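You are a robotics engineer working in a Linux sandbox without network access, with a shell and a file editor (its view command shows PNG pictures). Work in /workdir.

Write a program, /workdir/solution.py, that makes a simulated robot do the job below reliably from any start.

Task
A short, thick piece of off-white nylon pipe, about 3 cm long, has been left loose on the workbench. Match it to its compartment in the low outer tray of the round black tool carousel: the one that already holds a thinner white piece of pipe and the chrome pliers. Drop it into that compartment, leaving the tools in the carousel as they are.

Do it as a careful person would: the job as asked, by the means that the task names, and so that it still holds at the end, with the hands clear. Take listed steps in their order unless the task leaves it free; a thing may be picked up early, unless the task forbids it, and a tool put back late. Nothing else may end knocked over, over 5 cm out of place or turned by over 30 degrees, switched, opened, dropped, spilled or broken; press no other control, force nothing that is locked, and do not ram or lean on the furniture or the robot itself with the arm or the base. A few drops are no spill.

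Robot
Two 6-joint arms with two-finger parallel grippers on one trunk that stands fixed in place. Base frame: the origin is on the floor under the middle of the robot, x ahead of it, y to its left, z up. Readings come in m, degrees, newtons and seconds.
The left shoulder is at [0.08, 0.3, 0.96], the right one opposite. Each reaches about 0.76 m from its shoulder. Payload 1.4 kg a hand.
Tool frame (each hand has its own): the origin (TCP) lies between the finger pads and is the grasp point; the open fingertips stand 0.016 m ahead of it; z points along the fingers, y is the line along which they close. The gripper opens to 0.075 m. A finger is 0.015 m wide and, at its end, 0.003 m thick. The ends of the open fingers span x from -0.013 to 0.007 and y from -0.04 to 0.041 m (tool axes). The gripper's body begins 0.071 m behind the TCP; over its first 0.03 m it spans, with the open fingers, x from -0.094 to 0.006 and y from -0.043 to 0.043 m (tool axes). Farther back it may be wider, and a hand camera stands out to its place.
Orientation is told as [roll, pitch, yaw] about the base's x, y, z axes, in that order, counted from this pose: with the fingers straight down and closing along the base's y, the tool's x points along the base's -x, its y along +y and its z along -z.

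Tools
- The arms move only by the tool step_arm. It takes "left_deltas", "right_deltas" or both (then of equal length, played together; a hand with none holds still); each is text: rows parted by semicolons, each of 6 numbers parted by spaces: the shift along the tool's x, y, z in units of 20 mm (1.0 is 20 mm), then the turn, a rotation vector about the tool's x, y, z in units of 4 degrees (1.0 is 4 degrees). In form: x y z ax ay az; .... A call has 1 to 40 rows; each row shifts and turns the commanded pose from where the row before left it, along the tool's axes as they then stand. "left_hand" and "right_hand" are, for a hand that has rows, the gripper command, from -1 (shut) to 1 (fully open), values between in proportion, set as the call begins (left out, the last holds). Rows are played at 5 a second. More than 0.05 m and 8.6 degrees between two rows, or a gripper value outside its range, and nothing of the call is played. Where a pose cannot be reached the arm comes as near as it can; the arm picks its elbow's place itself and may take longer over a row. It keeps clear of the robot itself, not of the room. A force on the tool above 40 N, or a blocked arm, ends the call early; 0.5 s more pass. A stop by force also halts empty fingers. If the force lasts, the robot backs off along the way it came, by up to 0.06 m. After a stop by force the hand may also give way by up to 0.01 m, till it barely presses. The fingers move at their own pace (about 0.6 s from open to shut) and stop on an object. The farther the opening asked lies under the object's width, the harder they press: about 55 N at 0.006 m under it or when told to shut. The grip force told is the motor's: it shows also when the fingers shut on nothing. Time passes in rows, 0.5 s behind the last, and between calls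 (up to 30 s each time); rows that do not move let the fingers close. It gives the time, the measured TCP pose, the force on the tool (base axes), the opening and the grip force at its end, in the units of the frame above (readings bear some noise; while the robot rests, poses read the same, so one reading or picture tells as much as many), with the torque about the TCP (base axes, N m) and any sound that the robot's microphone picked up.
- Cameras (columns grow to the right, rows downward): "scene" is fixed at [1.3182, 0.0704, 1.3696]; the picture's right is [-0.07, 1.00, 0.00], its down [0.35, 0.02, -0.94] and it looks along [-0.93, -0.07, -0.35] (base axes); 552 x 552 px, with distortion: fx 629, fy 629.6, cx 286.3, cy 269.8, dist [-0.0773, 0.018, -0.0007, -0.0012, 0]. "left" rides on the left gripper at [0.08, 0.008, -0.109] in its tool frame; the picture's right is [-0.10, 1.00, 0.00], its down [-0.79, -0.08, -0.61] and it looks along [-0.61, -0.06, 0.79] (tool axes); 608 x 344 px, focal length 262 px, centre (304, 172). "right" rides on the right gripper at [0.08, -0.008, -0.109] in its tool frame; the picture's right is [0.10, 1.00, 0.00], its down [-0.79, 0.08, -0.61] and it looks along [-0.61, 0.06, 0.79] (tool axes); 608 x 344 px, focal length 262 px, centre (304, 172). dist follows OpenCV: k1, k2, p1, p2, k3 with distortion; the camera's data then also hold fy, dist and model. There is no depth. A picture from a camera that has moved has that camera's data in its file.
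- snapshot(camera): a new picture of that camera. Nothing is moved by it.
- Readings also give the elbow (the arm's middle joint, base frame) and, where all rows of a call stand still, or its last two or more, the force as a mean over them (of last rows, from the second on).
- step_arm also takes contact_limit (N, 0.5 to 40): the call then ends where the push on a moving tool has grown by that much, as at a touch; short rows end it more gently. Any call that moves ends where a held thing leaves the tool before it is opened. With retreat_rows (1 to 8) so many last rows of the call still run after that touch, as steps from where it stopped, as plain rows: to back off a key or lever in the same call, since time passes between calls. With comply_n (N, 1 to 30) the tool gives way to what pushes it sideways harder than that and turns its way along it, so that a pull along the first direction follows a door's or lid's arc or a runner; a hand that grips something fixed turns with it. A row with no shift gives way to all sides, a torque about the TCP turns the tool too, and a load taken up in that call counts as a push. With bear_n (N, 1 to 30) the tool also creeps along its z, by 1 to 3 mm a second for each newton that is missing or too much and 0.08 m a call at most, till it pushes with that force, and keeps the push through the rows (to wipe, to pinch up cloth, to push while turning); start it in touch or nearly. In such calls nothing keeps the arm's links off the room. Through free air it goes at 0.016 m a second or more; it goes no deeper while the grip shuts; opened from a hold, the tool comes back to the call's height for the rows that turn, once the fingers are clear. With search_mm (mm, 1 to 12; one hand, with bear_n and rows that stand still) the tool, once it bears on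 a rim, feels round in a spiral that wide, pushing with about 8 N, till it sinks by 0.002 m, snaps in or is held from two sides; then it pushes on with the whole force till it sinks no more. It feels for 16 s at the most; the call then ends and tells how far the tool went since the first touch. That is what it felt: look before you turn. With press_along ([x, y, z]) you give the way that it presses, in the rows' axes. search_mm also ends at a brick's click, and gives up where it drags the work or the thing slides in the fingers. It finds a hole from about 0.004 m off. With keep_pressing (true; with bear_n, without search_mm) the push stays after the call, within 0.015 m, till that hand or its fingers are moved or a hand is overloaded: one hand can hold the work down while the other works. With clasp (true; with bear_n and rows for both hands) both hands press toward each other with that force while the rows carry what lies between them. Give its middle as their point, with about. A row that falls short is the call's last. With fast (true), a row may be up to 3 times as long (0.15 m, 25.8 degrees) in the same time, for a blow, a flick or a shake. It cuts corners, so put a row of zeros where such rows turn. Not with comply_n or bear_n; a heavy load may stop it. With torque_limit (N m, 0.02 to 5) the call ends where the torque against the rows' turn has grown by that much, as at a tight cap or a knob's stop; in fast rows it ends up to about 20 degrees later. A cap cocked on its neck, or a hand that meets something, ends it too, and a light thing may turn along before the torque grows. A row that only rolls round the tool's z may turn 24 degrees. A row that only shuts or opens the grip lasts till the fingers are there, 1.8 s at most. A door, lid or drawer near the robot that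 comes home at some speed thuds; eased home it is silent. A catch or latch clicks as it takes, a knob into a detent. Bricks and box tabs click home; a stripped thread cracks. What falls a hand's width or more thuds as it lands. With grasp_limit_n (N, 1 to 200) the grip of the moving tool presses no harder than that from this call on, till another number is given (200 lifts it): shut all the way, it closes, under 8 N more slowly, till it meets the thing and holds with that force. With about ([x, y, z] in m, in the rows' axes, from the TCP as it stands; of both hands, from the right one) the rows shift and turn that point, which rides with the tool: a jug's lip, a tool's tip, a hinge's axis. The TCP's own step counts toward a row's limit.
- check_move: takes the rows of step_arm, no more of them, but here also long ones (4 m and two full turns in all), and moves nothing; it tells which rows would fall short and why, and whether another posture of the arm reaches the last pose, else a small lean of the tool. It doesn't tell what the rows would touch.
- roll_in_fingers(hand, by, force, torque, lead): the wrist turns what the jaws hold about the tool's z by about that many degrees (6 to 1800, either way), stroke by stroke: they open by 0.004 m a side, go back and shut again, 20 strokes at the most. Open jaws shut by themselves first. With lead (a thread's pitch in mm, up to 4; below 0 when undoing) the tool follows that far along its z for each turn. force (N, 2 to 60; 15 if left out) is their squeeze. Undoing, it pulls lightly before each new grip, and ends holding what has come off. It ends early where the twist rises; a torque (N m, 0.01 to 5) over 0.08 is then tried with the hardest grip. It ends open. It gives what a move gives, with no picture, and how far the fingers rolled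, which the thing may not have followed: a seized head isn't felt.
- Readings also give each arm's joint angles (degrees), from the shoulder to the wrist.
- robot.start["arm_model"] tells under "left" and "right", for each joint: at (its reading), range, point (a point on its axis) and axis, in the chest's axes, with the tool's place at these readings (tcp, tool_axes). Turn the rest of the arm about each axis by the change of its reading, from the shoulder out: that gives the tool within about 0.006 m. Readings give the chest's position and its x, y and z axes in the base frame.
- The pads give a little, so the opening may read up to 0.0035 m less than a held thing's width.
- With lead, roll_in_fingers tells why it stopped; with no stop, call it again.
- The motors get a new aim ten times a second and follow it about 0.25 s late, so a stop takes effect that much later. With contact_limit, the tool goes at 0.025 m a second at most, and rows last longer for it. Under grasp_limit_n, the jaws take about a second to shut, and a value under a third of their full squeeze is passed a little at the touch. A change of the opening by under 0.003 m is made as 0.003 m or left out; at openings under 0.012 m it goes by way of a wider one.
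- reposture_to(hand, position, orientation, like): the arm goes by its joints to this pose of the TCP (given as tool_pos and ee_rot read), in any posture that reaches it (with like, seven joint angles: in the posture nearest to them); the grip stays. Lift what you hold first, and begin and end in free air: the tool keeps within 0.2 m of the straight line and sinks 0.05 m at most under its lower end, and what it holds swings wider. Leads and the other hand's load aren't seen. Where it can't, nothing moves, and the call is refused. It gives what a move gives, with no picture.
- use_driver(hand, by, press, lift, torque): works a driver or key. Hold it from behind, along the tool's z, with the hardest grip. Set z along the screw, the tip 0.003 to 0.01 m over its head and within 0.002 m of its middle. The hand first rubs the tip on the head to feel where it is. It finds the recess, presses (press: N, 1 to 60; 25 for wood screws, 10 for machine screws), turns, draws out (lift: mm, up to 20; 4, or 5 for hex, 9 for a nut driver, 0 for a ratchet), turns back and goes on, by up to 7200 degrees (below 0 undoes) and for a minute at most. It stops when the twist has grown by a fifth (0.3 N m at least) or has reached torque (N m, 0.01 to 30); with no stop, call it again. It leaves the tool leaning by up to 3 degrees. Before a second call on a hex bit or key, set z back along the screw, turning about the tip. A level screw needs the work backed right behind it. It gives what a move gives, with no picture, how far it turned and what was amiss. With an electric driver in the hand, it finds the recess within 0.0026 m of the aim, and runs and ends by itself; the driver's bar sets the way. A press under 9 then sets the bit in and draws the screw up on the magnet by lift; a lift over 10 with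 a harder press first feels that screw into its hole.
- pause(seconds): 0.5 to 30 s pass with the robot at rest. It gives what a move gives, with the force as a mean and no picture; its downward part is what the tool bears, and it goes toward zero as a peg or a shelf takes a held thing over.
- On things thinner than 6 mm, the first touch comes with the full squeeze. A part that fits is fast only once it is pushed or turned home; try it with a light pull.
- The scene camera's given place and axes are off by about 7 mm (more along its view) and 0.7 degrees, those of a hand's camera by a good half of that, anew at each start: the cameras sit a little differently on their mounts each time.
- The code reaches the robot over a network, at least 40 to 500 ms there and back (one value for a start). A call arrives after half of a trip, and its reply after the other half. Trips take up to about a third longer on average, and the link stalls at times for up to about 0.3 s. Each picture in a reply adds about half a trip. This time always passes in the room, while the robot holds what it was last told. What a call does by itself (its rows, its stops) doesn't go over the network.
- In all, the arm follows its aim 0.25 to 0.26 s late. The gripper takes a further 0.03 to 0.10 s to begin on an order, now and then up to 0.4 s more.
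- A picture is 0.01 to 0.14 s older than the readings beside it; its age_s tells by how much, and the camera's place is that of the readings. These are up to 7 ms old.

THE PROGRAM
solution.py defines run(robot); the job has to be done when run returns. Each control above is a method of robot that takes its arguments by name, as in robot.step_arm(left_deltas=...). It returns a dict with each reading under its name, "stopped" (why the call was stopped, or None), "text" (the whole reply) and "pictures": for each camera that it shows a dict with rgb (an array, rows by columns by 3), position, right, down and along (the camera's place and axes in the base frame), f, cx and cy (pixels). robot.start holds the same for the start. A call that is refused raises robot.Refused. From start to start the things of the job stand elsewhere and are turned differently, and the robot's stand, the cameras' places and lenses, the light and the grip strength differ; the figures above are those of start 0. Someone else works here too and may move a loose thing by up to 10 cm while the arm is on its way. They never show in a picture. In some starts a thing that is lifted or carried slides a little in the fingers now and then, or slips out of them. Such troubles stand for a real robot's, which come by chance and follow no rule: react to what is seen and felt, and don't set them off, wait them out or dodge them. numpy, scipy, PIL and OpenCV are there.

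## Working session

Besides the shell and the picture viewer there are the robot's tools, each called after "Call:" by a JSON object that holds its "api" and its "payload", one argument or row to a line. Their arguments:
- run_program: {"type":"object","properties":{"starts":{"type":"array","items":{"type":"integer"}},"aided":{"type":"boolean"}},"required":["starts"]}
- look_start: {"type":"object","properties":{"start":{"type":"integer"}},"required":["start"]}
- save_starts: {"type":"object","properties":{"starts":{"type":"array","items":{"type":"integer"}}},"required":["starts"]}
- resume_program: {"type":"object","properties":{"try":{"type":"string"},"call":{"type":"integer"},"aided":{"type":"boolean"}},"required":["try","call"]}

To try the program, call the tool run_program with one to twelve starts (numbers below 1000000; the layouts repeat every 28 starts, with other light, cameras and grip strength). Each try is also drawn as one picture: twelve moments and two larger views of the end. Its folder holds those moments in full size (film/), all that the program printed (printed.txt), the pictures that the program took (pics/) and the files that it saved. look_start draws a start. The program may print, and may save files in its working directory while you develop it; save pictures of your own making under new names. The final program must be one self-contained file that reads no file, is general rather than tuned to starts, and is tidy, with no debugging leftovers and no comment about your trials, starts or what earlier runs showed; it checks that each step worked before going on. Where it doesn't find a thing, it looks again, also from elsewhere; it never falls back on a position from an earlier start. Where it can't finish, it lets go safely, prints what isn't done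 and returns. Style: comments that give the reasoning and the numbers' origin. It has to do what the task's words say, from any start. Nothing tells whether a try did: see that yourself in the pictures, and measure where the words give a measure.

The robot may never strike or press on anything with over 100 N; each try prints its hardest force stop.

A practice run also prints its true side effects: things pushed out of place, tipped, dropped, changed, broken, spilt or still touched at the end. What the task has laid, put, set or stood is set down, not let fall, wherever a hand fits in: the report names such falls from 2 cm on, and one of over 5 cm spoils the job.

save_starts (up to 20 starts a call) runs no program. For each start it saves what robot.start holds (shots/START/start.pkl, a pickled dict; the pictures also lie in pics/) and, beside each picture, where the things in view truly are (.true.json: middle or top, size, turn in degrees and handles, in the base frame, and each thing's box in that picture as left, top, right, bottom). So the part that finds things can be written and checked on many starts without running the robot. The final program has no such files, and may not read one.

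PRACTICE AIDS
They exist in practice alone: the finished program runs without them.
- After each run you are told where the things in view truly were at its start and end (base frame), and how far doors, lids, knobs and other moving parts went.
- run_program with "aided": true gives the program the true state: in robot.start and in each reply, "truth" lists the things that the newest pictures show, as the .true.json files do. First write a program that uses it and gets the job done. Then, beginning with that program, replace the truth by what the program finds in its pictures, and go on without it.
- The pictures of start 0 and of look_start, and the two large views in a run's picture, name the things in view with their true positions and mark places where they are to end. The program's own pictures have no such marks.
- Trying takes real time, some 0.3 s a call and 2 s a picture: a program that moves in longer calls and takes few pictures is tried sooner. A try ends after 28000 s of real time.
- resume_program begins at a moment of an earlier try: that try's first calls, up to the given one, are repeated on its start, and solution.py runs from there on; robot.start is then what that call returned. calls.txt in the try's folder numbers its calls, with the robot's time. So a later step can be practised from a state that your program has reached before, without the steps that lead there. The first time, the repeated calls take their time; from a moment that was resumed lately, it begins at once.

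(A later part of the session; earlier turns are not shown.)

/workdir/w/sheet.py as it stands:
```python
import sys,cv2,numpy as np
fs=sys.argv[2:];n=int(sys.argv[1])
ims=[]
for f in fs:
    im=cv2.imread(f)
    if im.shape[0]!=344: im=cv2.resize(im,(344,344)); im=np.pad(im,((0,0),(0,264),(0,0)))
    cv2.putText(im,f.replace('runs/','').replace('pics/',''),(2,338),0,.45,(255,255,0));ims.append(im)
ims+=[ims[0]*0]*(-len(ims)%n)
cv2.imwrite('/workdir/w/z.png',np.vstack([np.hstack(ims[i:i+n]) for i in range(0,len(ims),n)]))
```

View /workdir/w/z.png

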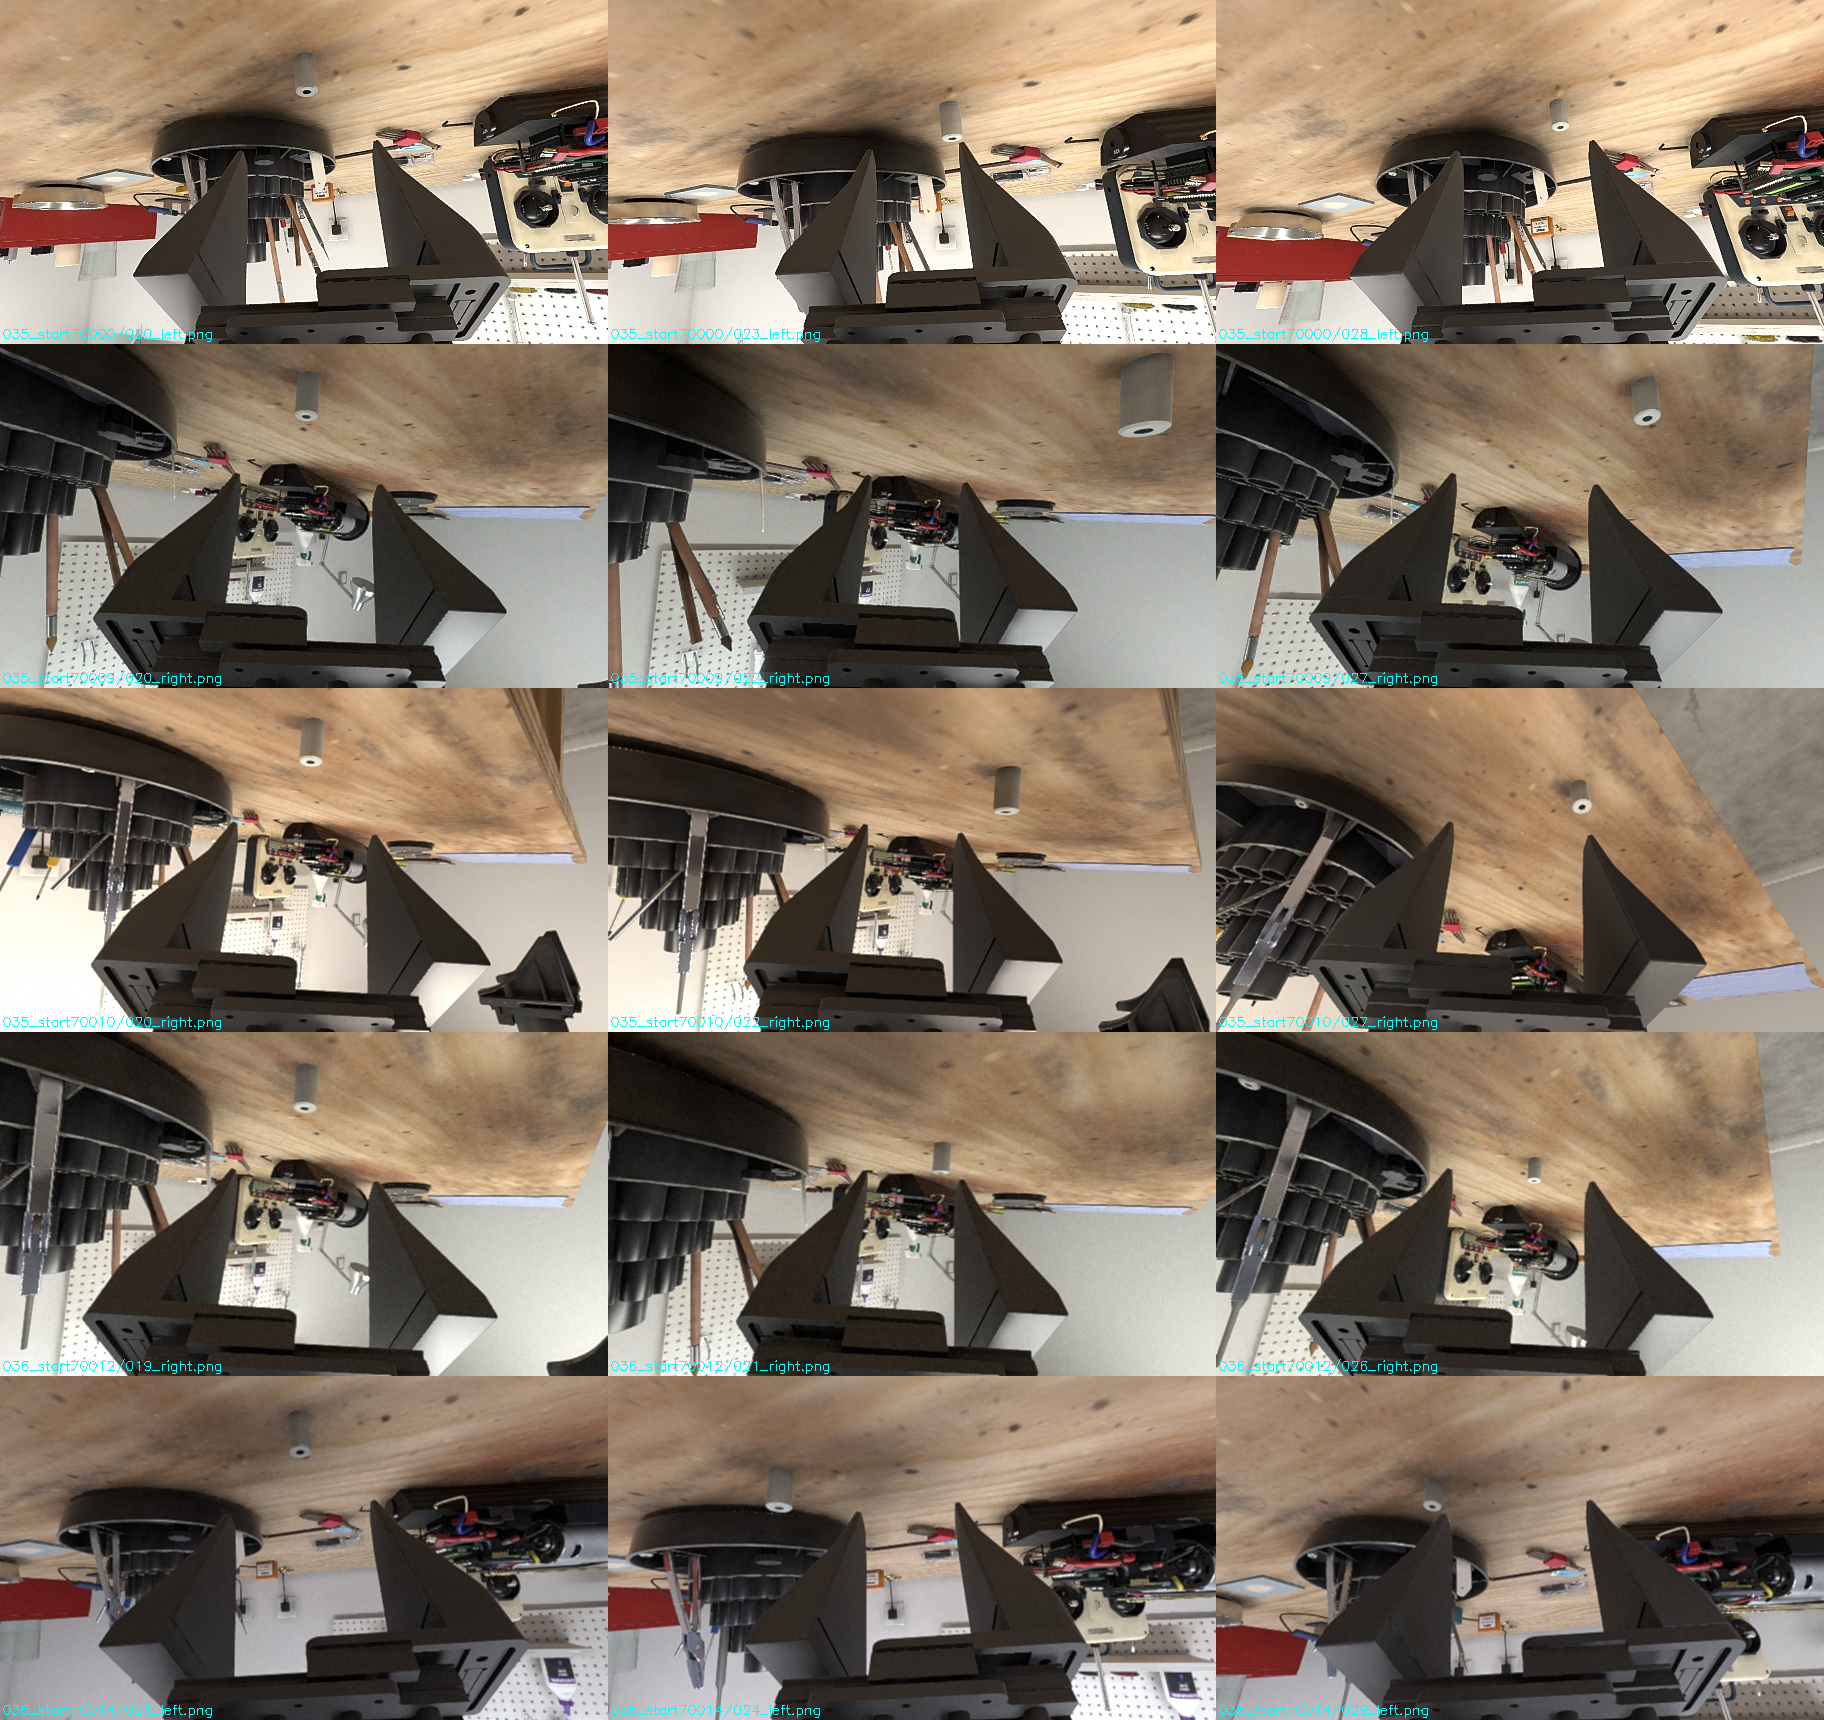

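Call:
{"api": "run_program", "payload": {
  "starts": [70020,70021,70022,70023,70024,70025,70026,70027]
}}

```text
start 70020: the program ran to its end; ended at 122 s after 52 calls; force stops 0; side effects: none; picture: runs/037_start70020/film.png
truly, at the start (base frame, m): thick nylon spacer middle [0.604, 0.19, 0.863], turned -128.0 degrees; carousel front pocket top [0.618, -0.057, 0.863], turned -145.0 degrees; deck hatch plate middle [0.7, -0.31, 0.853], turned -90.0 degrees; notched glue spreader middle [0.667, 0.116, 0.899], turned -163.0 degrees; wedge gauge middle [0.619, 0.047, 0.882], turned -65.0 degrees; steel parts dish middle [0.7, -0.48, 0.871], turned -90.0 degrees; mini tube cutter middle [0.692, 0.092, 0.875], turned -65.0 degrees; flux brush middle [0.678, 0.084, 0.969], turned 115.0 degrees; steel probe middle [0.635, -0.024, 0.947], turned 117.0 degrees; chrome flat-nose pliers middle [0.613, -0.006, 0.939], turned -87.0 degrees; wooden dowel middle [0.685, 0.075, 0.962], turned 114.0 degrees; flat-nose pliers handle middle [0.621, -0.006, 0.937], turned to -0.0 degrees (shut 0.0, open 28.0); small steel hex key middle [0.759, 0.217, 0.866], turned -54.0 degrees; brass nut middle [0.73, -0.491, 0.866], turned -21.0 degrees; flat precision screwdriver middle [0.697, -0.076, 0.96], turned 115.0 degrees; medium steel hex key middle [0.763, 0.216, 0.867], turned -54.0 degrees
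truly, at the end (base frame, m): thick nylon spacer middle [0.629, -0.07, 0.876], turned -150.0 degrees; carousel front pocket top [0.618, -0.057, 0.863], turned -145.0 degrees; vice jaw middle [0.38, -0.57, 0.92], slid to 0.0 (shut 0.0, open 0.08); vice screw bar middle [0.305, -0.57, 0.896], turned to 0.0 degrees (shut 0.0, open 200.0); deck hatch plate middle [0.7, -0.31, 0.853], turned -90.0 degrees; steel parts dish middle [0.7, -0.48, 0.871], turned -90.0 degrees
truly, parts that move: flat-nose pliers handle turns from 0 (shut) to 28 (open) degrees: -0 at the start, -0 to -0 on the way, -0 at the end; tray power lead turns from 0 (shut) to -25 (open) degrees: 0 at the start, 0 to 0 on the way, 0 at the end; tool carousel turns from 0 (shut) to 360 (open) degrees: 0 at the start, 0 to 0 on the way, 0 at the end; rudder servo wheel turns from 0 (shut) to 45 (open) degrees: 0 at the start, 0 to 0 on the way, 0 at the end; vice jaw slides from 0 (shut) to 80 (open) mm: 0 at the start, 0 to 0 on the way, 0 at the end; vice screw bar turns from 0 (shut) to 200 (open) degrees: 0 at the start, 0 to 0 on the way, 0 at the end
Done: the thick pipe is in the compartment with the thin pipe and the pliers.

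start 70021: the program ran to its end; ended at 135 s after 58 calls; force stops 0; side effects: none; picture: runs/037_start70021/film.png
truly, at the start (base frame, m): thick nylon spacer middle [0.559, 0.145, 0.863], turned -141.0 degrees; carousel front pocket top [0.568, -0.057, 0.863], turned -145.0 degrees; deck hatch plate middle [0.65, -0.31, 0.853], turned -90.0 degrees; tray power lead middle [0.662, 0.355, 0.921], turned to 0.0 degrees (shut 0.0, open -25.0); notched glue spreader middle [0.617, 0.116, 0.899], turned -163.0 degrees; wedge gauge middle [0.569, 0.047, 0.882], turned -65.0 degrees; vice screw bar middle [0.255, -0.57, 0.896], turned to 0.0 degrees (shut 0.0, open 200.0); steel parts dish middle [0.65, -0.48, 0.871], turned -90.0 degrees; mini tube cutter middle [0.642, 0.092, 0.875], turned -65.0 degrees; flux brush middle [0.628, 0.084, 0.969], turned 115.0 degrees; small steel hex key middle [0.709, 0.217, 0.866], turned -54.0 degrees; wooden dowel middle [0.635, 0.075, 0.962], turned 114.0 degrees; medium steel hex key middle [0.713, 0.216, 0.867], turned -54.0 degrees; steel probe middle [0.585, -0.024, 0.947], turned 117.0 degrees; hex key holder middle [0.728, 0.211, 0.857], turned -54.0 degrees; large steel hex key middle [0.718, 0.214, 0.865], turned -54.0 degrees
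truly, at the end (base frame, m): thick nylon spacer middle [0.575, -0.065, 0.876], turned -167.0 degrees; carousel front pocket top [0.568, -0.057, 0.863], turned -145.0 degrees; vice jaw middle [0.33, -0.57, 0.92], slid to 0.0 (shut 0.0, open 0.08); vice screw bar middle [0.255, -0.57, 0.896], turned to 0.0 degrees (shut 0.0, open 200.0); tray power lead middle [0.662, 0.355, 0.921], turned to 0.0 degrees (shut 0.0, open -25.0); deck hatch plate middle [0.65, -0.31, 0.853], turned -90.0 degrees; steel parts dish middle [0.65, -0.48, 0.871], turned -90.0 degrees; notched glue spreader middle [0.617, 0.116, 0.899], turned -163.0 degrees; flux brush middle [0.628, 0.084, 0.969], turned 115.0 degrees; wedge gauge middle [0.569, 0.047, 0.882], turned -65.0 degrees; wooden dowel middle [0.635, 0.075, 0.962], turned 114.0 degrees; submarine drive tray middle [0.743, 0.462, 0.912], turned -90.0 degrees; steel probe middle [0.585, -0.024, 0.947], turned 117.0 degrees; chrome flat-nose pliers middle [0.563, -0.006, 0.939], turned -87.0 degrees; mini tube cutter middle [0.642, 0.092, 0.875], turned -65.0 degrees; detail brush middle [0.632, 0.046, 0.997], turned 115.0 degrees
truly, parts that move: tray power lead turns from 0 (shut) to -25 (open) degrees: 0 at the start, 0 to 0 on the way, 0 at the end; vice screw bar turns from 0 (shut) to 200 (open) degrees: 0 at the start, 0 to 0 on the way, 0 at the end; flat-nose pliers handle turns from 0 (shut) to 28 (open) degrees: -0 at the start, -0 to -0 on the way, -0 at the end; tool carousel turns from 0 (shut) to 360 (open) degrees: 0 at the start, 0 to 0 on the way, 0 at the end; rudder servo wheel turns from 0 (shut) to 45 (open) degrees: 0 at the start, 0 to 0 on the way, 0 at the end; plane servo wheel turns from 0 (shut) to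 45 (open) degrees: -0 at the start, -0 to -0 on the way, -0 at the end; vice jaw slides from 0 (shut) to 80 (open) mm: 0 at the start, 0 to 0 on the way, 0 at the end
Trying again: the pipe is no longer under the hand.
Done: the thick pipe is in the compartment with the thin pipe and the pliers.

start 70022: the program ran to its end; ended at 125 s after 56 calls; force stops 0; side effects: none; picture: runs/037_start70022/film.png
truly, at the start (base frame, m): thick nylon spacer middle [0.536, 0.185, 0.863], turned 91.0 degrees; carousel front pocket top [0.568, -0.057, 0.863], turned -145.0 degrees; deck hatch plate middle [0.65, -0.31, 0.853], turned -90.0 degrees; tray power lead middle [0.662, 0.355, 0.921], turned to 0.0 degrees (shut 0.0, open -25.0); notched glue spreader middle [0.617, 0.116, 0.899], turned -163.0 degrees; wedge gauge middle [0.569, 0.047, 0.882], turned -65.0 degrees; thin nylon spacer middle [0.543, -0.034, 0.875], turned -90.0 degrees; steel parts dish middle [0.65, -0.48, 0.871], turned -90.0 degrees; mini tube cutter middle [0.642, 0.092, 0.875], turned -65.0 degrees; flux brush middle [0.628, 0.084, 0.969], turned 115.0 degrees; rudder servo wheel middle [0.708, 0.393, 0.954], turned to 0.0 degrees (shut 0.0, open 45.0); wooden dowel middle [0.635, 0.075, 0.962], turned 114.0 degrees; steel probe middle [0.585, -0.024, 0.947], turned 117.0 degrees; medium steel hex key middle [0.713, 0.216, 0.867], turned -54.0 degrees; chrome flat-nose pliers middle [0.563, -0.006, 0.939], turned -87.0 degrees; flat precision screwdriver middle [0.647, -0.076, 0.96], turned 115.0 degrees
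truly, at the end (base frame, m): thick nylon spacer middle [0.575, -0.068, 0.876], turned 61.0 degrees; carousel front pocket top [0.568, -0.057, 0.863], turned -145.0 degrees; vice jaw middle [0.33, -0.57, 0.92], slid to 0.0 (shut 0.0, open 0.08); tray power lead middle [0.662, 0.355, 0.921], turned to 0.0 degrees (shut 0.0, open -25.0); deck hatch plate middle [0.65, -0.31, 0.853], turned -90.0 degrees; steel parts dish middle [0.65, -0.48, 0.871], turned -90.0 degrees; rudder servo wheel middle [0.708, 0.393, 0.954], turned to 0.0 degrees (shut 0.0, open 45.0); notched glue spreader middle [0.617, 0.116, 0.899], turned -163.0 degrees; plane servo wheel middle [0.732, 0.407, 0.953], turned to -0.0 degrees (shut 0.0, open 45.0); flux brush middle [0.628, 0.084, 0.969], turned 115.0 degrees; wedge gauge middle [0.569, 0.047, 0.882], turned -65.0 degrees; thin nylon spacer middle [0.543, -0.034, 0.875], turned -90.0 degrees; wooden dowel middle [0.635, 0.075, 0.962], turned 114.0 degrees; hull end cap middle [0.635, 0.65, 0.858], turned -90.0 degrees; steel probe middle [0.585, -0.024, 0.947], turned 117.0 degrees; submarine drive tray middle [0.743, 0.462, 0.912], turned -90.0 degrees
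truly, parts that move: tray power lead turns from 0 (shut) to -25 (open) degrees: 0 at the start, 0 to 0 on the way, 0 at the end; rudder servo wheel turns from 0 (shut) to 45 (open) degrees: 0 at the start, 0 to 0 on the way, 0 at the end; plane servo wheel turns from 0 (shut) to 45 (open) degrees: -0 at the start, -0 to -0 on the way, -0 at the end; flat-nose pliers handle turns from 0 (shut) to 28 (open) degrees: -0 at the start, -0 to -0 on the way, -0 at the end; tool carousel turns from 0 (shut) to 360 (open) degrees: 0 at the start, 0 to 0 on the way, 0 at the end; vice jaw slides from 0 (shut) to 80 (open) mm: 0 at the start, 0 to 0 on the way, 0 at the end
Trying again: the pipe is no longer under the hand.
Done: the thick pipe is in the compartment with the thin pipe and the pliers.

start 70023: the program ran to its end; ended at 106 s after 48 calls; force stops 0; side effects: none; picture: runs/037_start70023/film.png
truly, at the start (base frame, m): thick nylon spacer middle [0.603, 0.063, 0.863], turned 110.0 degrees; carousel front pocket top [0.668, -0.107, 0.863], turned -145.0 degrees; vice jaw middle [0.43, -0.62, 0.92], slid to 0.0 (shut 0.0, open 0.08); thin nylon spacer middle [0.643, -0.084, 0.875], turned -90.0 degrees; deck hatch plate middle [0.75, -0.36, 0.853], turned -90.0 degrees; chrome flat-nose pliers middle [0.663, -0.056, 0.939], turned -87.0 degrees; tray power lead middle [0.762, 0.305, 0.921], turned to 0.0 degrees (shut 0.0, open -25.0); steel probe middle [0.685, -0.074, 0.947], turned 117.0 degrees; flat-nose pliers handle middle [0.671, -0.056, 0.937], turned to -0.0 degrees (shut 0.0, open 28.0); notched glue spreader middle [0.717, 0.066, 0.899], turned -163.0 degrees; flat precision screwdriver middle [0.747, -0.126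, 0.96], turned 115.0 degrees; round file middle [0.702, -0.055, 0.993], turned 115.0 degrees; wedge gauge middle [0.669, -0.003, 0.882], turned -65.0 degrees; rudder servo wheel middle [0.808, 0.343, 0.954], turned to 0.0 degrees (shut 0.0, open 45.0); steel parts dish middle [0.75, -0.53, 0.871], turned -90.0 degrees; tool carousel middle [0.75, -0.05, 0.894], turned to 0.0 degrees (shut 0.0, open 360.0)
truly, at the end (base frame, m): thick nylon spacer middle [0.678, -0.117, 0.876], turned 119.0 degrees; carousel front pocket top [0.668, -0.107, 0.863], turned -145.0 degrees; vice screw bar middle [0.355, -0.62, 0.896], turned to 0.0 degrees (shut 0.0, open 200.0); vice jaw middle [0.43, -0.62, 0.92], slid to 0.0 (shut 0.0, open 0.08)
truly, parts that move: vice jaw slides from 0 (shut) to 80 (open) mm: 0 at the start, 0 to 0 on the way, 0 at the end; tray power lead turns from 0 (shut) to -25 (open) degrees: 0 at the start, 0 to 0 on the way, 0 at the end; flat-nose pliers handle turns from 0 (shut) to 28 (open) degrees: -0 at the start, -0 to -0 on the way, -0 at the end; rudder servo wheel turns from 0 (shut) to 45 (open) degrees: 0 at the start, 0 to 0 on the way, 0 at the end; tool carousel turns from 0 (shut) to 360 (open) degrees: 0 at the start, 0 to 0 on the way, -0 at the end; plane servo wheel turns from 0 (shut) to 45 (open) degrees: -0 at the start, -0 to -0 on the way, -0 at the end; vice screw bar turns from 0 (shut) to 200 (open) degrees: 0 at the start, 0 to 0 on the way, 0 at the end
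Trying again: the right hand does not get to its place.
Done: the thick pipe is in the compartment with the thin pipe and the pliers.

start 70024: the program ran to its end; ended at 78 s after 36 calls; force stops 0; side effects: none; picture: runs/037_start70024/film.png
truly, at the start (base frame, m): thick nylon spacer middle [0.456, 0.063, 0.863], turned 142.0 degrees; carousel front pocket top [0.618, -0.107, 0.863], turned -145.0 degrees; thin nylon spacer middle [0.593, -0.084, 0.875], turned -90.0 degrees; deck hatch plate middle [0.7, -0.36, 0.853], turned -90.0 degrees; chrome flat-nose pliers middle [0.613, -0.056, 0.939], turned -87.0 degrees; steel probe middle [0.635, -0.074, 0.947], turned 117.0 degrees; flat-nose pliers handle middle [0.621, -0.056, 0.937], turned to -0.0 degrees (shut 0.0, open 28.0); flat precision screwdriver middle [0.697, -0.126, 0.96], turned 115.0 degrees; notched glue spreader middle [0.667, 0.066, 0.899], turned -163.0 degrees; round file middle [0.652, -0.055, 0.993], turned 115.0 degrees; wedge gauge middle [0.619, -0.003, 0.882], turned -65.0 degrees; steel parts dish middle [0.7, -0.53, 0.871], turned -90.0 degrees; tool carousel middle [0.7, -0.05, 0.894], turned to 0.0 degrees (shut 0.0, open 360.0); small steel hex key middle [0.759, 0.167, 0.866], turned -54.0 degrees; flux brush middle [0.678, 0.034, 0.969], turned 115.0 degrees; medium steel hex key middle [0.763, 0.166, 0.867], turned -54.0 degrees
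truly, at the end (base frame, m): thick nylon spacer middle [0.625, -0.122, 0.876], turned 140.0 degrees; carousel front pocket top [0.618, -0.107, 0.863], turned -145.0 degrees; vice jaw middle [0.38, -0.62, 0.92], slid to 0.0 (shut 0.0, open 0.08); tray power lead middle [0.712, 0.305, 0.921], turned to 0.0 degrees (shut 0.0, open -25.0); deck hatch plate middle [0.7, -0.36, 0.853], turned -90.0 degrees; thin nylon spacer middle [0.593, -0.084, 0.875], turned -90.0 degrees; steel parts dish middle [0.7, -0.53, 0.871], turned -90.0 degrees; rudder servo wheel middle [0.758, 0.343, 0.954], turned to 0.0 degrees (shut 0.0, open 45.0); steel probe middle [0.635, -0.074, 0.947], turned 117.0 degrees; chrome flat-nose pliers middle [0.613, -0.056, 0.939], turned -87.0 degrees; flat-nose pliers handle middle [0.621, -0.056, 0.937], turned to -0.0 degrees (shut 0.0, open 28.0)
truly, parts that move: flat-nose pliers handle turns from 0 (shut) to 28 (open) degrees: -0 at the start, -0 to -0 on the way, -0 at the end; tool carousel turns from 0 (shut) to 360 (open) degrees: 0 at the start, 0 to 0 on the way, -0 at the end; tray power lead turns from 0 (shut) to -25 (open) degrees: 0 at the start, 0 to 0 on the way, 0 at the end; rudder servo wheel turns from 0 (shut) to 45 (open) degrees: 0 at the start, 0 to 0 on the way, 0 at the end; vice jaw slides from 0 (shut) to 80 (open) mm: 0 at the start, 0 to 0 on the way, 0 at the end
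Done: the thick pipe is in the compartment with the thin pipe and the pliers.

start 70025: the program ran to its end; ended at 104 s after 43 calls; force stops 0; side effects: none; picture: runs/037_start70025/film.png
truly, at the start (base frame, m): thick nylon spacer middle [0.552, 0.071, 0.863], turned -42.0 degrees; carousel front pocket top [0.568, -0.107, 0.863], turned -145.0 degrees; thin nylon spacer middle [0.543, -0.084, 0.875], turned -90.0 degrees; tray power lead middle [0.662, 0.305, 0.921], turned to 0.0 degrees (shut 0.0, open -25.0); chrome flat-nose pliers middle [0.563, -0.056, 0.939], turned -87.0 degrees; flat-nose pliers handle middle [0.571, -0.056, 0.937], turned to -0.0 degrees (shut 0.0, open 28.0); rudder servo wheel middle [0.708, 0.343, 0.954], turned to 0.0 degrees (shut 0.0, open 45.0); vice jaw middle [0.33, -0.62, 0.92], slid to 0.0 (shut 0.0, open 0.08); thin hex key middle [0.722, 0.223, 0.851], turned -90.0 degrees; steel parts dish middle [0.65, -0.53, 0.871], turned -90.0 degrees; wedge gauge middle [0.569, -0.003, 0.882], turned -65.0 degrees; small steel hex key middle [0.709, 0.167, 0.866], turned -54.0 degrees; mini tube cutter middle [0.642, 0.042, 0.875], turned -65.0 degrees; medium steel hex key middle [0.713, 0.166, 0.867], turned -54.0 degrees; tool carousel middle [0.65, -0.05, 0.894], turned to 0.0 degrees (shut 0.0, open 360.0); brass nut middle [0.684, -0.518, 0.866], turned -67.0 degrees
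truly, at the end (base frame, m): thick nylon spacer middle [0.577, -0.117, 0.876], turned -45.0 degrees; carousel front pocket top [0.568, -0.107, 0.863], turned -145.0 degrees; vice jaw middle [0.33, -0.62, 0.92], slid to 0.0 (shut 0.0, open 0.08); vice screw bar middle [0.255, -0.62, 0.896], turned to 0.0 degrees (shut 0.0, open 200.0); tray power lead middle [0.662, 0.305, 0.921], turned to 0.0 degrees (shut 0.0, open -25.0); deck hatch plate middle [0.65, -0.36, 0.853], turned -90.0 degrees; rudder servo wheel middle [0.708, 0.343, 0.954], turned to 0.0 degrees (shut 0.0, open 45.0); steel parts dish middle [0.65, -0.53, 0.871], turned -90.0 degrees; thin nylon spacer middle [0.543, -0.084, 0.875], turned -90.0 degrees; steel probe middle [0.586, -0.074, 0.947], turned 117.0 degrees; chrome flat-nose pliers middle [0.563, -0.056, 0.939], turned -87.0 degrees; flat-nose pliers handle middle [0.571, -0.056, 0.937], turned to -0.0 degrees (shut 0.0, open 28.0); round file middle [0.602, -0.055, 0.993], turned 115.0 degrees; submarine drive tray middle [0.743, 0.412, 0.912], turned -90.0 degrees; notched glue spreader middle [0.617, 0.066, 0.899], turned -163.0 degrees
truly, parts that move: tray power lead turns from 0 (shut) to -25 (open) degrees: 0 at the start, 0 to 0 on the way, 0 at the end; flat-nose pliers handle turns from 0 (shut) to 28 (open) degrees: -0 at the start, -0 to -0 on the way, -0 at the end; rudder servo wheel turns from 0 (shut) to 45 (open) degrees: 0 at the start, 0 to 0 on the way, 0 at the end; vice jaw slides from 0 (shut) to 80 (open) mm: 0 at the start, 0 to 0 on the way, 0 at the end; tool carousel turns from 0 (shut) to 360 (open) degrees: 0 at the start, 0 to 0 on the way, 0 at the end; vice screw bar turns from 0 (shut) to 200 (open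) degrees: 0 at the start, 0 to 0 on the way, 0 at the end; plane servo wheel turns from 0 (shut) to 45 (open) degrees: -0 at the start, -0 to -0 on the way, -0 at the end; rudder push rod slides from 0 (shut) to 7 (open) mm: -0 at the start, -0 to -0 on the way, -0 at the end
Trying again: the pipe is no longer under the hand.
Done: the thick pipe is in the compartment with the thin pipe and the pliers.

start 70026: the program ran to its end; ended at 69 s after 32 calls; force stops 0; side effects: none; picture: runs/037_start70026/film.png
truly, at the start (base frame, m): thick nylon spacer middle [0.46, -0.072, 0.863], turned 136.0 degrees; carousel front pocket top [0.568, -0.157, 0.863], turned -145.0 degrees; thin nylon spacer middle [0.543, -0.134, 0.875], turned -90.0 degrees; chrome flat-nose pliers middle [0.563, -0.106, 0.939], turned -87.0 degrees; steel probe middle [0.585, -0.124, 0.947], turned 117.0 degrees; flat-nose pliers handle middle [0.571, -0.106, 0.937], turned to -0.0 degrees (shut 0.0, open 28.0); tray power lead middle [0.662, 0.255, 0.921], turned to 0.0 degrees (shut 0.0, open -25.0); deck hatch plate middle [0.65, -0.41, 0.853], turned -90.0 degrees; flat precision screwdriver middle [0.647, -0.176, 0.96], turned 115.0 degrees; round file middle [0.602, -0.105, 0.993], turned 115.0 degrees; wedge gauge middle [0.569, -0.053, 0.882], turned -65.0 degrees; rudder servo wheel middle [0.708, 0.293, 0.954], turned to 0.0 degrees (shut 0.0, open 45.0); tool carousel middle [0.65, -0.1, 0.894], turned to 0.0 degrees (shut 0.0, open 360.0); cross precision screwdriver middle [0.705, -0.153, 0.96], turned 116.0 degrees; plane servo wheel middle [0.732, 0.307, 0.953], turned to -0.0 degrees (shut 0.0, open 45.0); hull end cap middle [0.635, 0.55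, 0.858], turned -90.0 degrees
truly, at the end (base frame, m): thick nylon spacer middle [0.579, -0.169, 0.876], turned 149.0 degrees; carousel front pocket top [0.568, -0.157, 0.863], turned -145.0 degrees; thin nylon spacer middle [0.543, -0.134, 0.875], turned -90.0 degrees; steel probe middle [0.585, -0.124, 0.947], turned 117.0 degrees; deck hatch plate middle [0.65, -0.41, 0.853], turned -90.0 degrees; chrome flat-nose pliers middle [0.563, -0.106, 0.939], turned -87.0 degrees; tray power lead middle [0.662, 0.255, 0.921], turned to 0.0 degrees (shut 0.0, open -25.0); flat-nose pliers handle middle [0.571, -0.106, 0.937], turned to -0.0 degrees (shut 0.0, open 28.0); hull end cap middle [0.635, 0.55, 0.858], turned -90.0 degrees; round file middle [0.602, -0.105, 0.993], turned 115.0 degrees; flat precision screwdriver middle [0.647, -0.176, 0.96], turned 115.0 degrees; rudder servo wheel middle [0.708, 0.293, 0.954], turned to 0.0 degrees (shut 0.0, open 45.0); steel parts dish middle [0.65, -0.58, 0.871], turned -90.0 degrees; plane servo wheel middle [0.732, 0.307, 0.953], turned to -0.0 degrees (shut 0.0, open 45.0); rudder push rod middle [0.746, 0.434, 0.959], slid to -0.0 (shut 0.0, open 0.007); submarine drive tray middle [0.743, 0.362, 0.912], turned -90.0 degrees
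truly, parts that move: flat-nose pliers handle turns from 0 (shut) to 28 (open) degrees: -0 at the start, -0 to -0 on the way, -0 at the end; tray power lead turns from 0 (shut) to -25 (open) degrees: 0 at the start, 0 to 0 on the way, 0 at the end; rudder servo wheel turns from 0 (shut) to 45 (open) degrees: 0 at the start, 0 to 0 on the way, 0 at the end; tool carousel turns from 0 (shut) to 360 (open) degrees: 0 at the start, 0 to 0 on the way, 0 at the end; plane servo wheel turns from 0 (shut) to 45 (open) degrees: -0 at the start, -0 to -0 on the way, -0 at the end; rudder push rod slides from 0 (shut) to 7 (open) mm: -0 at the start, -0 to -0 on the way, -0 at the end
Done: the thick pipe is in the compartment with the thin pipe and the pliers.

start 70027: the program ran to its end; ended at 137 s after 60 calls; force stops 0; side effects: none; picture: runs/037_start70027/film.png
truly, at the start (base frame, m): thick nylon spacer middle [0.656, 0.073, 0.863], turned -138.0 degrees; carousel front pocket top [0.668, -0.107, 0.863], turned -145.0 degrees; thin nylon spacer middle [0.643, -0.084, 0.875], turned -90.0 degrees; chrome flat-nose pliers middle [0.663, -0.056, 0.939], turned -87.0 degrees; tray power lead middle [0.762, 0.305, 0.921], turned to 0.0 degrees (shut 0.0, open -25.0); steel probe middle [0.685, -0.074, 0.947], turned 117.0 degrees; flat-nose pliers handle middle [0.671, -0.056, 0.937], turned to -0.0 degrees (shut 0.0, open 28.0); notched glue spreader middle [0.717, 0.066, 0.899], turned -163.0 degrees; flat precision screwdriver middle [0.747, -0.126, 0.96], turned 115.0 degrees; round file middle [0.702, -0.055, 0.993], turned 115.0 degrees; wedge gauge middle [0.669, -0.003, 0.882], turned -65.0 degrees; rudder servo wheel middle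 [0.808, 0.343, 0.954], turned to 0.0 degrees (shut 0.0, open 45.0); steel parts dish middle [0.75, -0.53, 0.871], turned -90.0 degrees; tool carousel middle [0.75, -0.05, 0.894], turned to 0.0 degrees (shut 0.0, open 360.0); flux brush middle [0.728, 0.034, 0.969], turned 115.0 degrees; wooden dowel middle [0.735, 0.025, 0.962], turned 114.0 degrees
truly, at the end (base frame, m): thick nylon spacer middle [0.676, -0.116, 0.876], turned -137.0 degrees; carousel front pocket top [0.668, -0.107, 0.863], turned -145.0 degrees; vice screw bar middle [0.355, -0.62, 0.896], turned to 0.0 degrees (shut 0.0, open 200.0); vice jaw middle [0.43, -0.62, 0.92], slid to 0.0 (shut 0.0, open 0.08); tray power lead middle [0.762, 0.305, 0.921], turned to 0.0 degrees (shut 0.0, open -25.0)
truly, parts that move: tray power lead turns from 0 (shut) to -25 (open) degrees: 0 at the start, 0 to 0 on the way, 0 at the end; flat-nose pliers handle turns from 0 (shut) to 28 (open) degrees: -0 at the start, -0 to -0 on the way, -0 at the end; rudder servo wheel turns from 0 (shut) to 45 (open) degrees: 0 at the start, 0 to 0 on the way, 0 at the end; tool carousel turns from 0 (shut) to 360 (open) degrees: 0 at the start, 0 to 0 on the way, 0 at the end; plane servo wheel turns from 0 (shut) to 45 (open) degrees: -0 at the start, -0 to -0 on the way, -0 at the end; vice jaw slides from 0 (shut) to 80 (open) mm: 0 at the start, 0 to 0 on the way, 0 at the end; vice screw bar turns from 0 (shut) to 200 (open) degrees: 0 at the start, 0 to 0 on the way, 0 at the end
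Trying again: the pipe is no longer under the hand.
Done: the thick pipe is in the compartment with the thin pipe and the pliers.
```

```bash
cd /workdir && cat runs/037_start70023/calls.txt | tr '\n' ';'; echo; python w/sheet.py 3 $(ls runs/037_start70023/pics/*.png | tail -n +11) && cp w/z.png w/z2.png; F=""; for d in 70021 70022 70025 70027; do F="$F $(ls runs/037_start$d/pics/*.png | sed -n 11,12p)"; done; python w/sheet.py 2 $F
```

```text
1 2.4 s step_arm;2 2.5 s snapshot;3 4.7 s step_arm;4 4.9 s snapshot;5 7.8 s step_arm;6 10.1 s step_arm;7 10.2 s snapshot;8 10.9 s snapshot;9 11.4 s snapshot;10 15.1 s step_arm;11 18.6 s step_arm;12 18.8 s snapshot;13 22.1 s step_arm;14 22.3 s snapshot;15 32.9 s step_arm;16 33.1 s snapshot;17 36.5 s step_arm;18 36.6 s snapshot;19 39.7 s step_arm;20 42.0 s step_arm;21 44.2 s step_arm;22 47.0 s step_arm;23 48.9 s step_arm;24 50.6 s step_arm;25 52.3 s step_arm;26 54.4 s step_arm;27 57.2 s step_arm;28 59.1 s step_arm;29 61.2 s step_arm;30 61.4 s snapshot;31 65.1 s step_arm;32 65.3 s snapshot;33 68.7 s step_arm;34 68.9 s snapshot;35 72.2 s step_arm;36 74.5 s step_arm;37 76.9 s step_arm;38 80.3 s step_arm;39 83.2 s step_arm;40 83.3 s snapshot;41 87.6 s step_arm;42 90.6 s step_arm;43 92.7 s step_arm;44 95.7 s step_arm;45 97.8 s step_arm;46 100.1 s step_arm;47 100.2 s snapshot;48 105.7 s step_arm;
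```

View /workdir/w/z2.png

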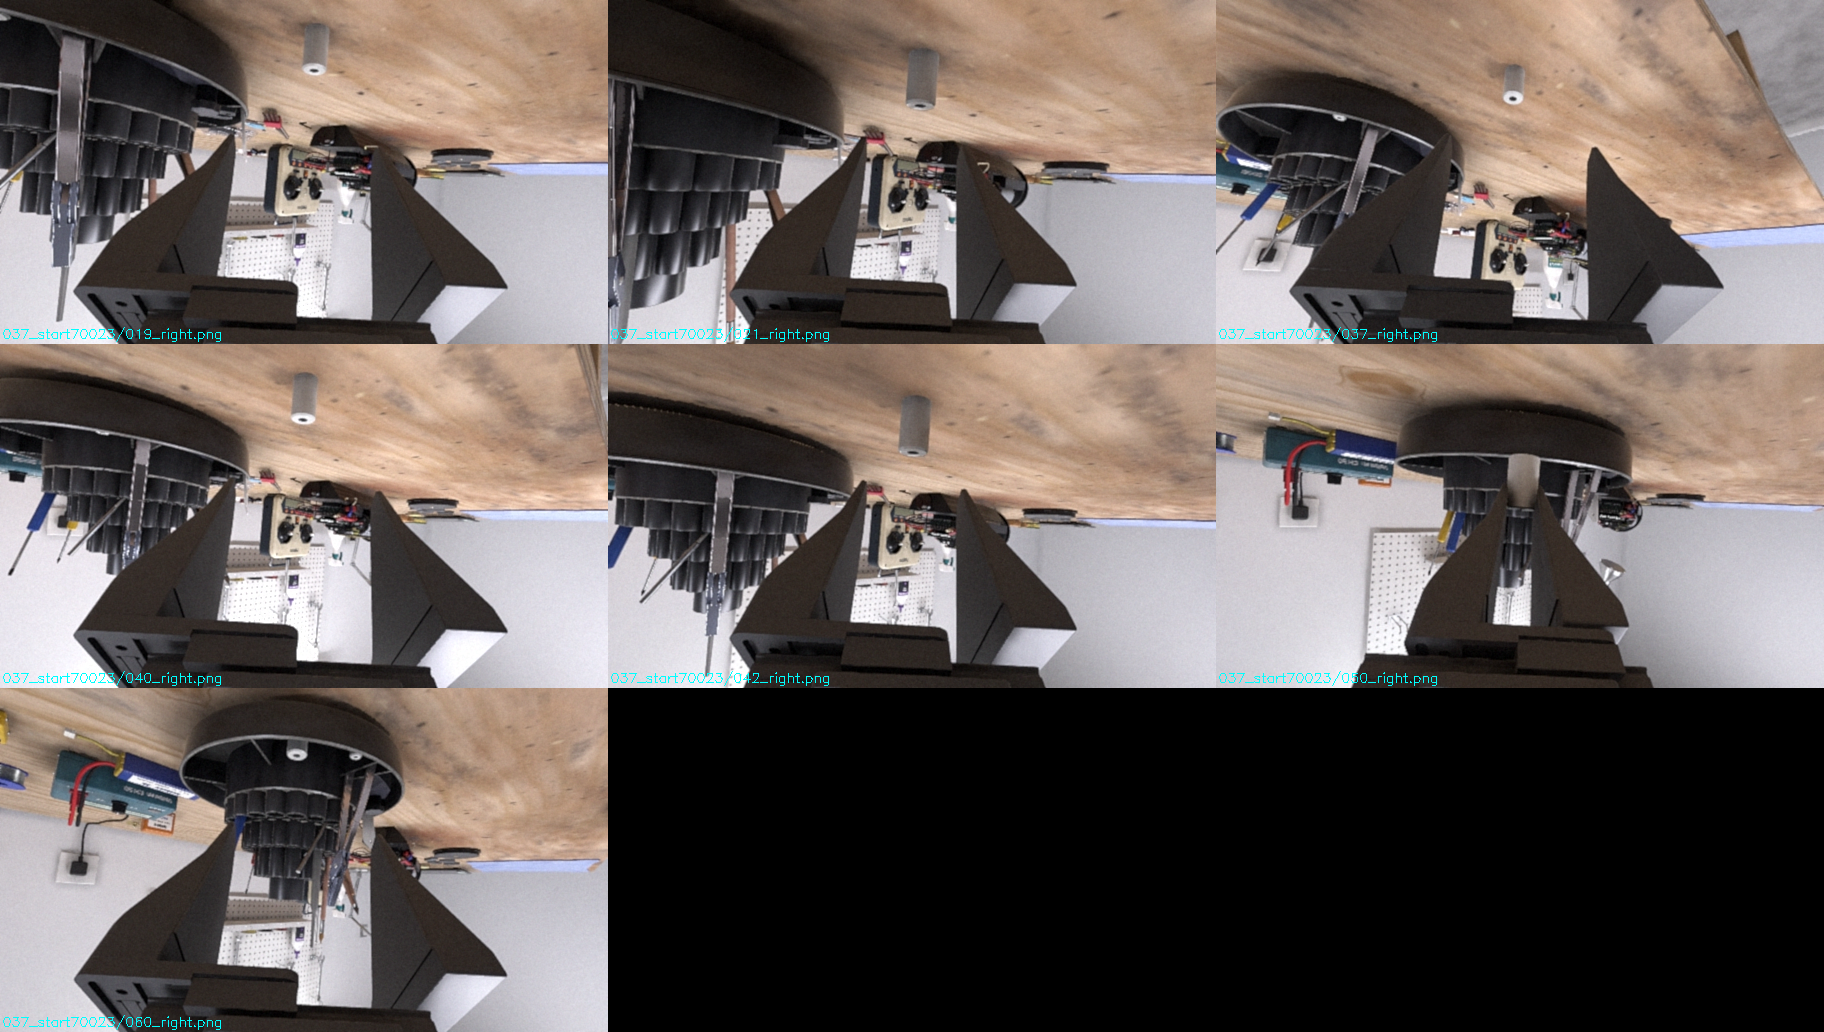

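View /workdir/w/z.png

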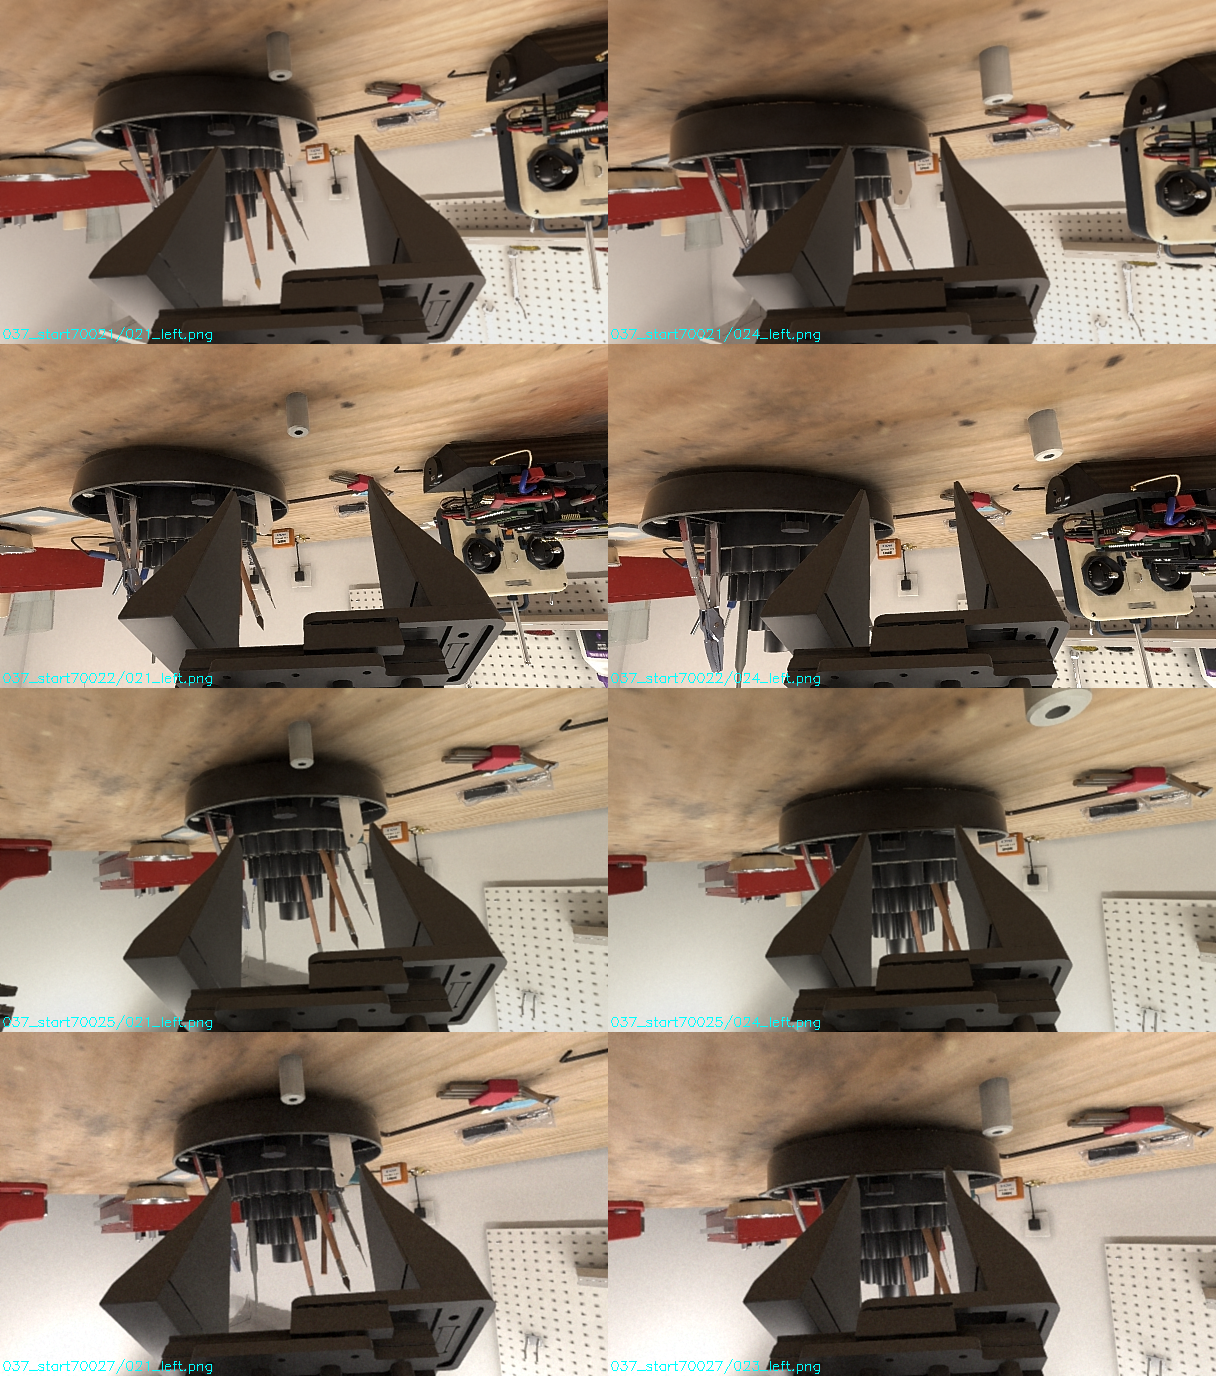

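```bash
cd /workdir && cat > solution.py <<'EOF'
def run(robot):
    s = robot.start
    for k in range(4):
        print(s["time_s"], s["right_tool_pos"], s["right_ee_rot"], s["right_contact_force"], s["right_joint angles"], s["right_width"])
        s = robot.pause(seconds=0.5)
EOF
```

```text
(no output)
```

Call:
{"api": "resume_program", "payload": {
  "try": "037_start70023",
  "call": 20
}}

```text
start 70023: the program ran to its end; ended at 47 s after 4 calls; force stops 0; side effects: nylon spacer is still touched; picture: runs/038_start70023/film.png
truly, at the start (base frame, m): thick nylon spacer middle [0.603, 0.063, 0.863], turned 110.0 degrees; carousel front pocket top [0.668, -0.107, 0.863], turned -145.0 degrees; vice jaw middle [0.43, -0.62, 0.92], slid to 0.0 (shut 0.0, open 0.08); thin nylon spacer middle [0.643, -0.084, 0.875], turned -90.0 degrees; deck hatch plate middle [0.75, -0.36, 0.853], turned -90.0 degrees; chrome flat-nose pliers middle [0.663, -0.056, 0.939], turned -87.0 degrees; tray power lead middle [0.762, 0.305, 0.921], turned to 0.0 degrees (shut 0.0, open -25.0); steel probe middle [0.685, -0.074, 0.947], turned 117.0 degrees; flat-nose pliers handle middle [0.671, -0.056, 0.937], turned to -0.0 degrees (shut 0.0, open 28.0); notched glue spreader middle [0.717, 0.066, 0.899], turned -163.0 degrees; flat precision screwdriver middle [0.747, -0.126, 0.96], turned 115.0 degrees; round file middle [0.702, -0.055, 0.993], turned 115.0 degrees; wedge gauge middle [0.669, -0.003, 0.882], turned -65.0 degrees; rudder servo wheel middle [0.808, 0.343, 0.954], turned to 0.0 degrees (shut 0.0, open 45.0); steel parts dish middle [0.75, -0.53, 0.871], turned -90.0 degrees; tool carousel middle [0.75, -0.05, 0.894], turned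 to 0.0 degrees (shut 0.0, open 360.0)
truly, at the end (base frame, m): thick nylon spacer middle [0.604, 0.062, 0.864], turned 110.0 degrees; carousel front pocket top [0.668, -0.107, 0.863], turned -145.0 degrees; wedge gauge middle [0.669, -0.003, 0.882], turned -65.0 degrees; notched glue spreader middle [0.717, 0.066, 0.899], turned -163.0 degrees; chrome flat-nose pliers middle [0.663, -0.056, 0.939], turned -87.0 degrees; flat-nose pliers handle middle [0.671, -0.056, 0.937], turned to -0.0 degrees (shut 0.0, open 28.0); thin nylon spacer middle [0.643, -0.084, 0.875], turned -90.0 degrees; flux brush middle [0.728, 0.034, 0.969], turned 115.0 degrees; wooden dowel middle [0.735, 0.025, 0.962], turned 114.0 degrees; steel probe middle [0.685, -0.074, 0.947], turned 117.0 degrees; round file middle [0.702, -0.055, 0.993], turned 115.0 degrees; steel scriber middle [0.763, 0.033, 0.961], turned 114.0 degrees; tool carousel middle [0.75, -0.05, 0.894], turned to 0.0 degrees (shut 0.0, open 360.0); carousel base middle [0.75, -0.05, 0.853], turned -90.0 degrees; detail brush middle [0.732, -0.004, 0.997], turned 115.0 degrees; nylon bolt middle [0.794, 0.004, 0.936], turned 112.0 degrees
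truly, parts that move: vice jaw slides from 0 (shut) to 80 (open) mm: 0 at the start, 0 to 0 on the way, 0 at the end; tray power lead turns from 0 (shut) to -25 (open) degrees: 0 at the start, 0 to 0 on the way, 0 at the end; flat-nose pliers handle turns from 0 (shut) to 28 (open) degrees: -0 at the start, -0 to -0 on the way, -0 at the end; rudder servo wheel turns from 0 (shut) to 45 (open) degrees: 0 at the start, 0 to 0 on the way, 0 at the end; tool carousel turns from 0 (shut) to 360 (open) degrees: 0 at the start, 0 to 0 on the way, 0 at the end; plane servo wheel turns from 0 (shut) to 45 (open) degrees: -0 at the start, -0 to -0 on the way, -0 at the end
42.0 [0.6014, 0.0579, 0.8729] [1.2, -48.3, 33.1] [-0.5, -1.0, 1.5] [33.2, 59.8, 0.0, 50.1, 21.8, 88.9, 0.1] 0.0148
43.2 [0.6014, 0.0579, 0.8729] [1.2, -48.3, 33.1] [-0.8, -0.5, 1.5] [33.2, 59.8, 0.0, 50.1, 21.8, 88.9, 0.1] 0.0148
44.3 [0.6014, 0.058, 0.8729] [1.2, -48.3, 33.1] [0.1, -1.0, 1.5] [33.2, 59.8, 0.0, 50.1, 21.8, 88.9, 0.1] 0.0148
45.5 [0.6014, 0.058, 0.8729] [1.2, -48.3, 33.1] [-0.2, -0.9, 1.9] [33.2, 59.8, 0.0, 50.1, 21.7, 88.9, 0.1] 0.0148
```

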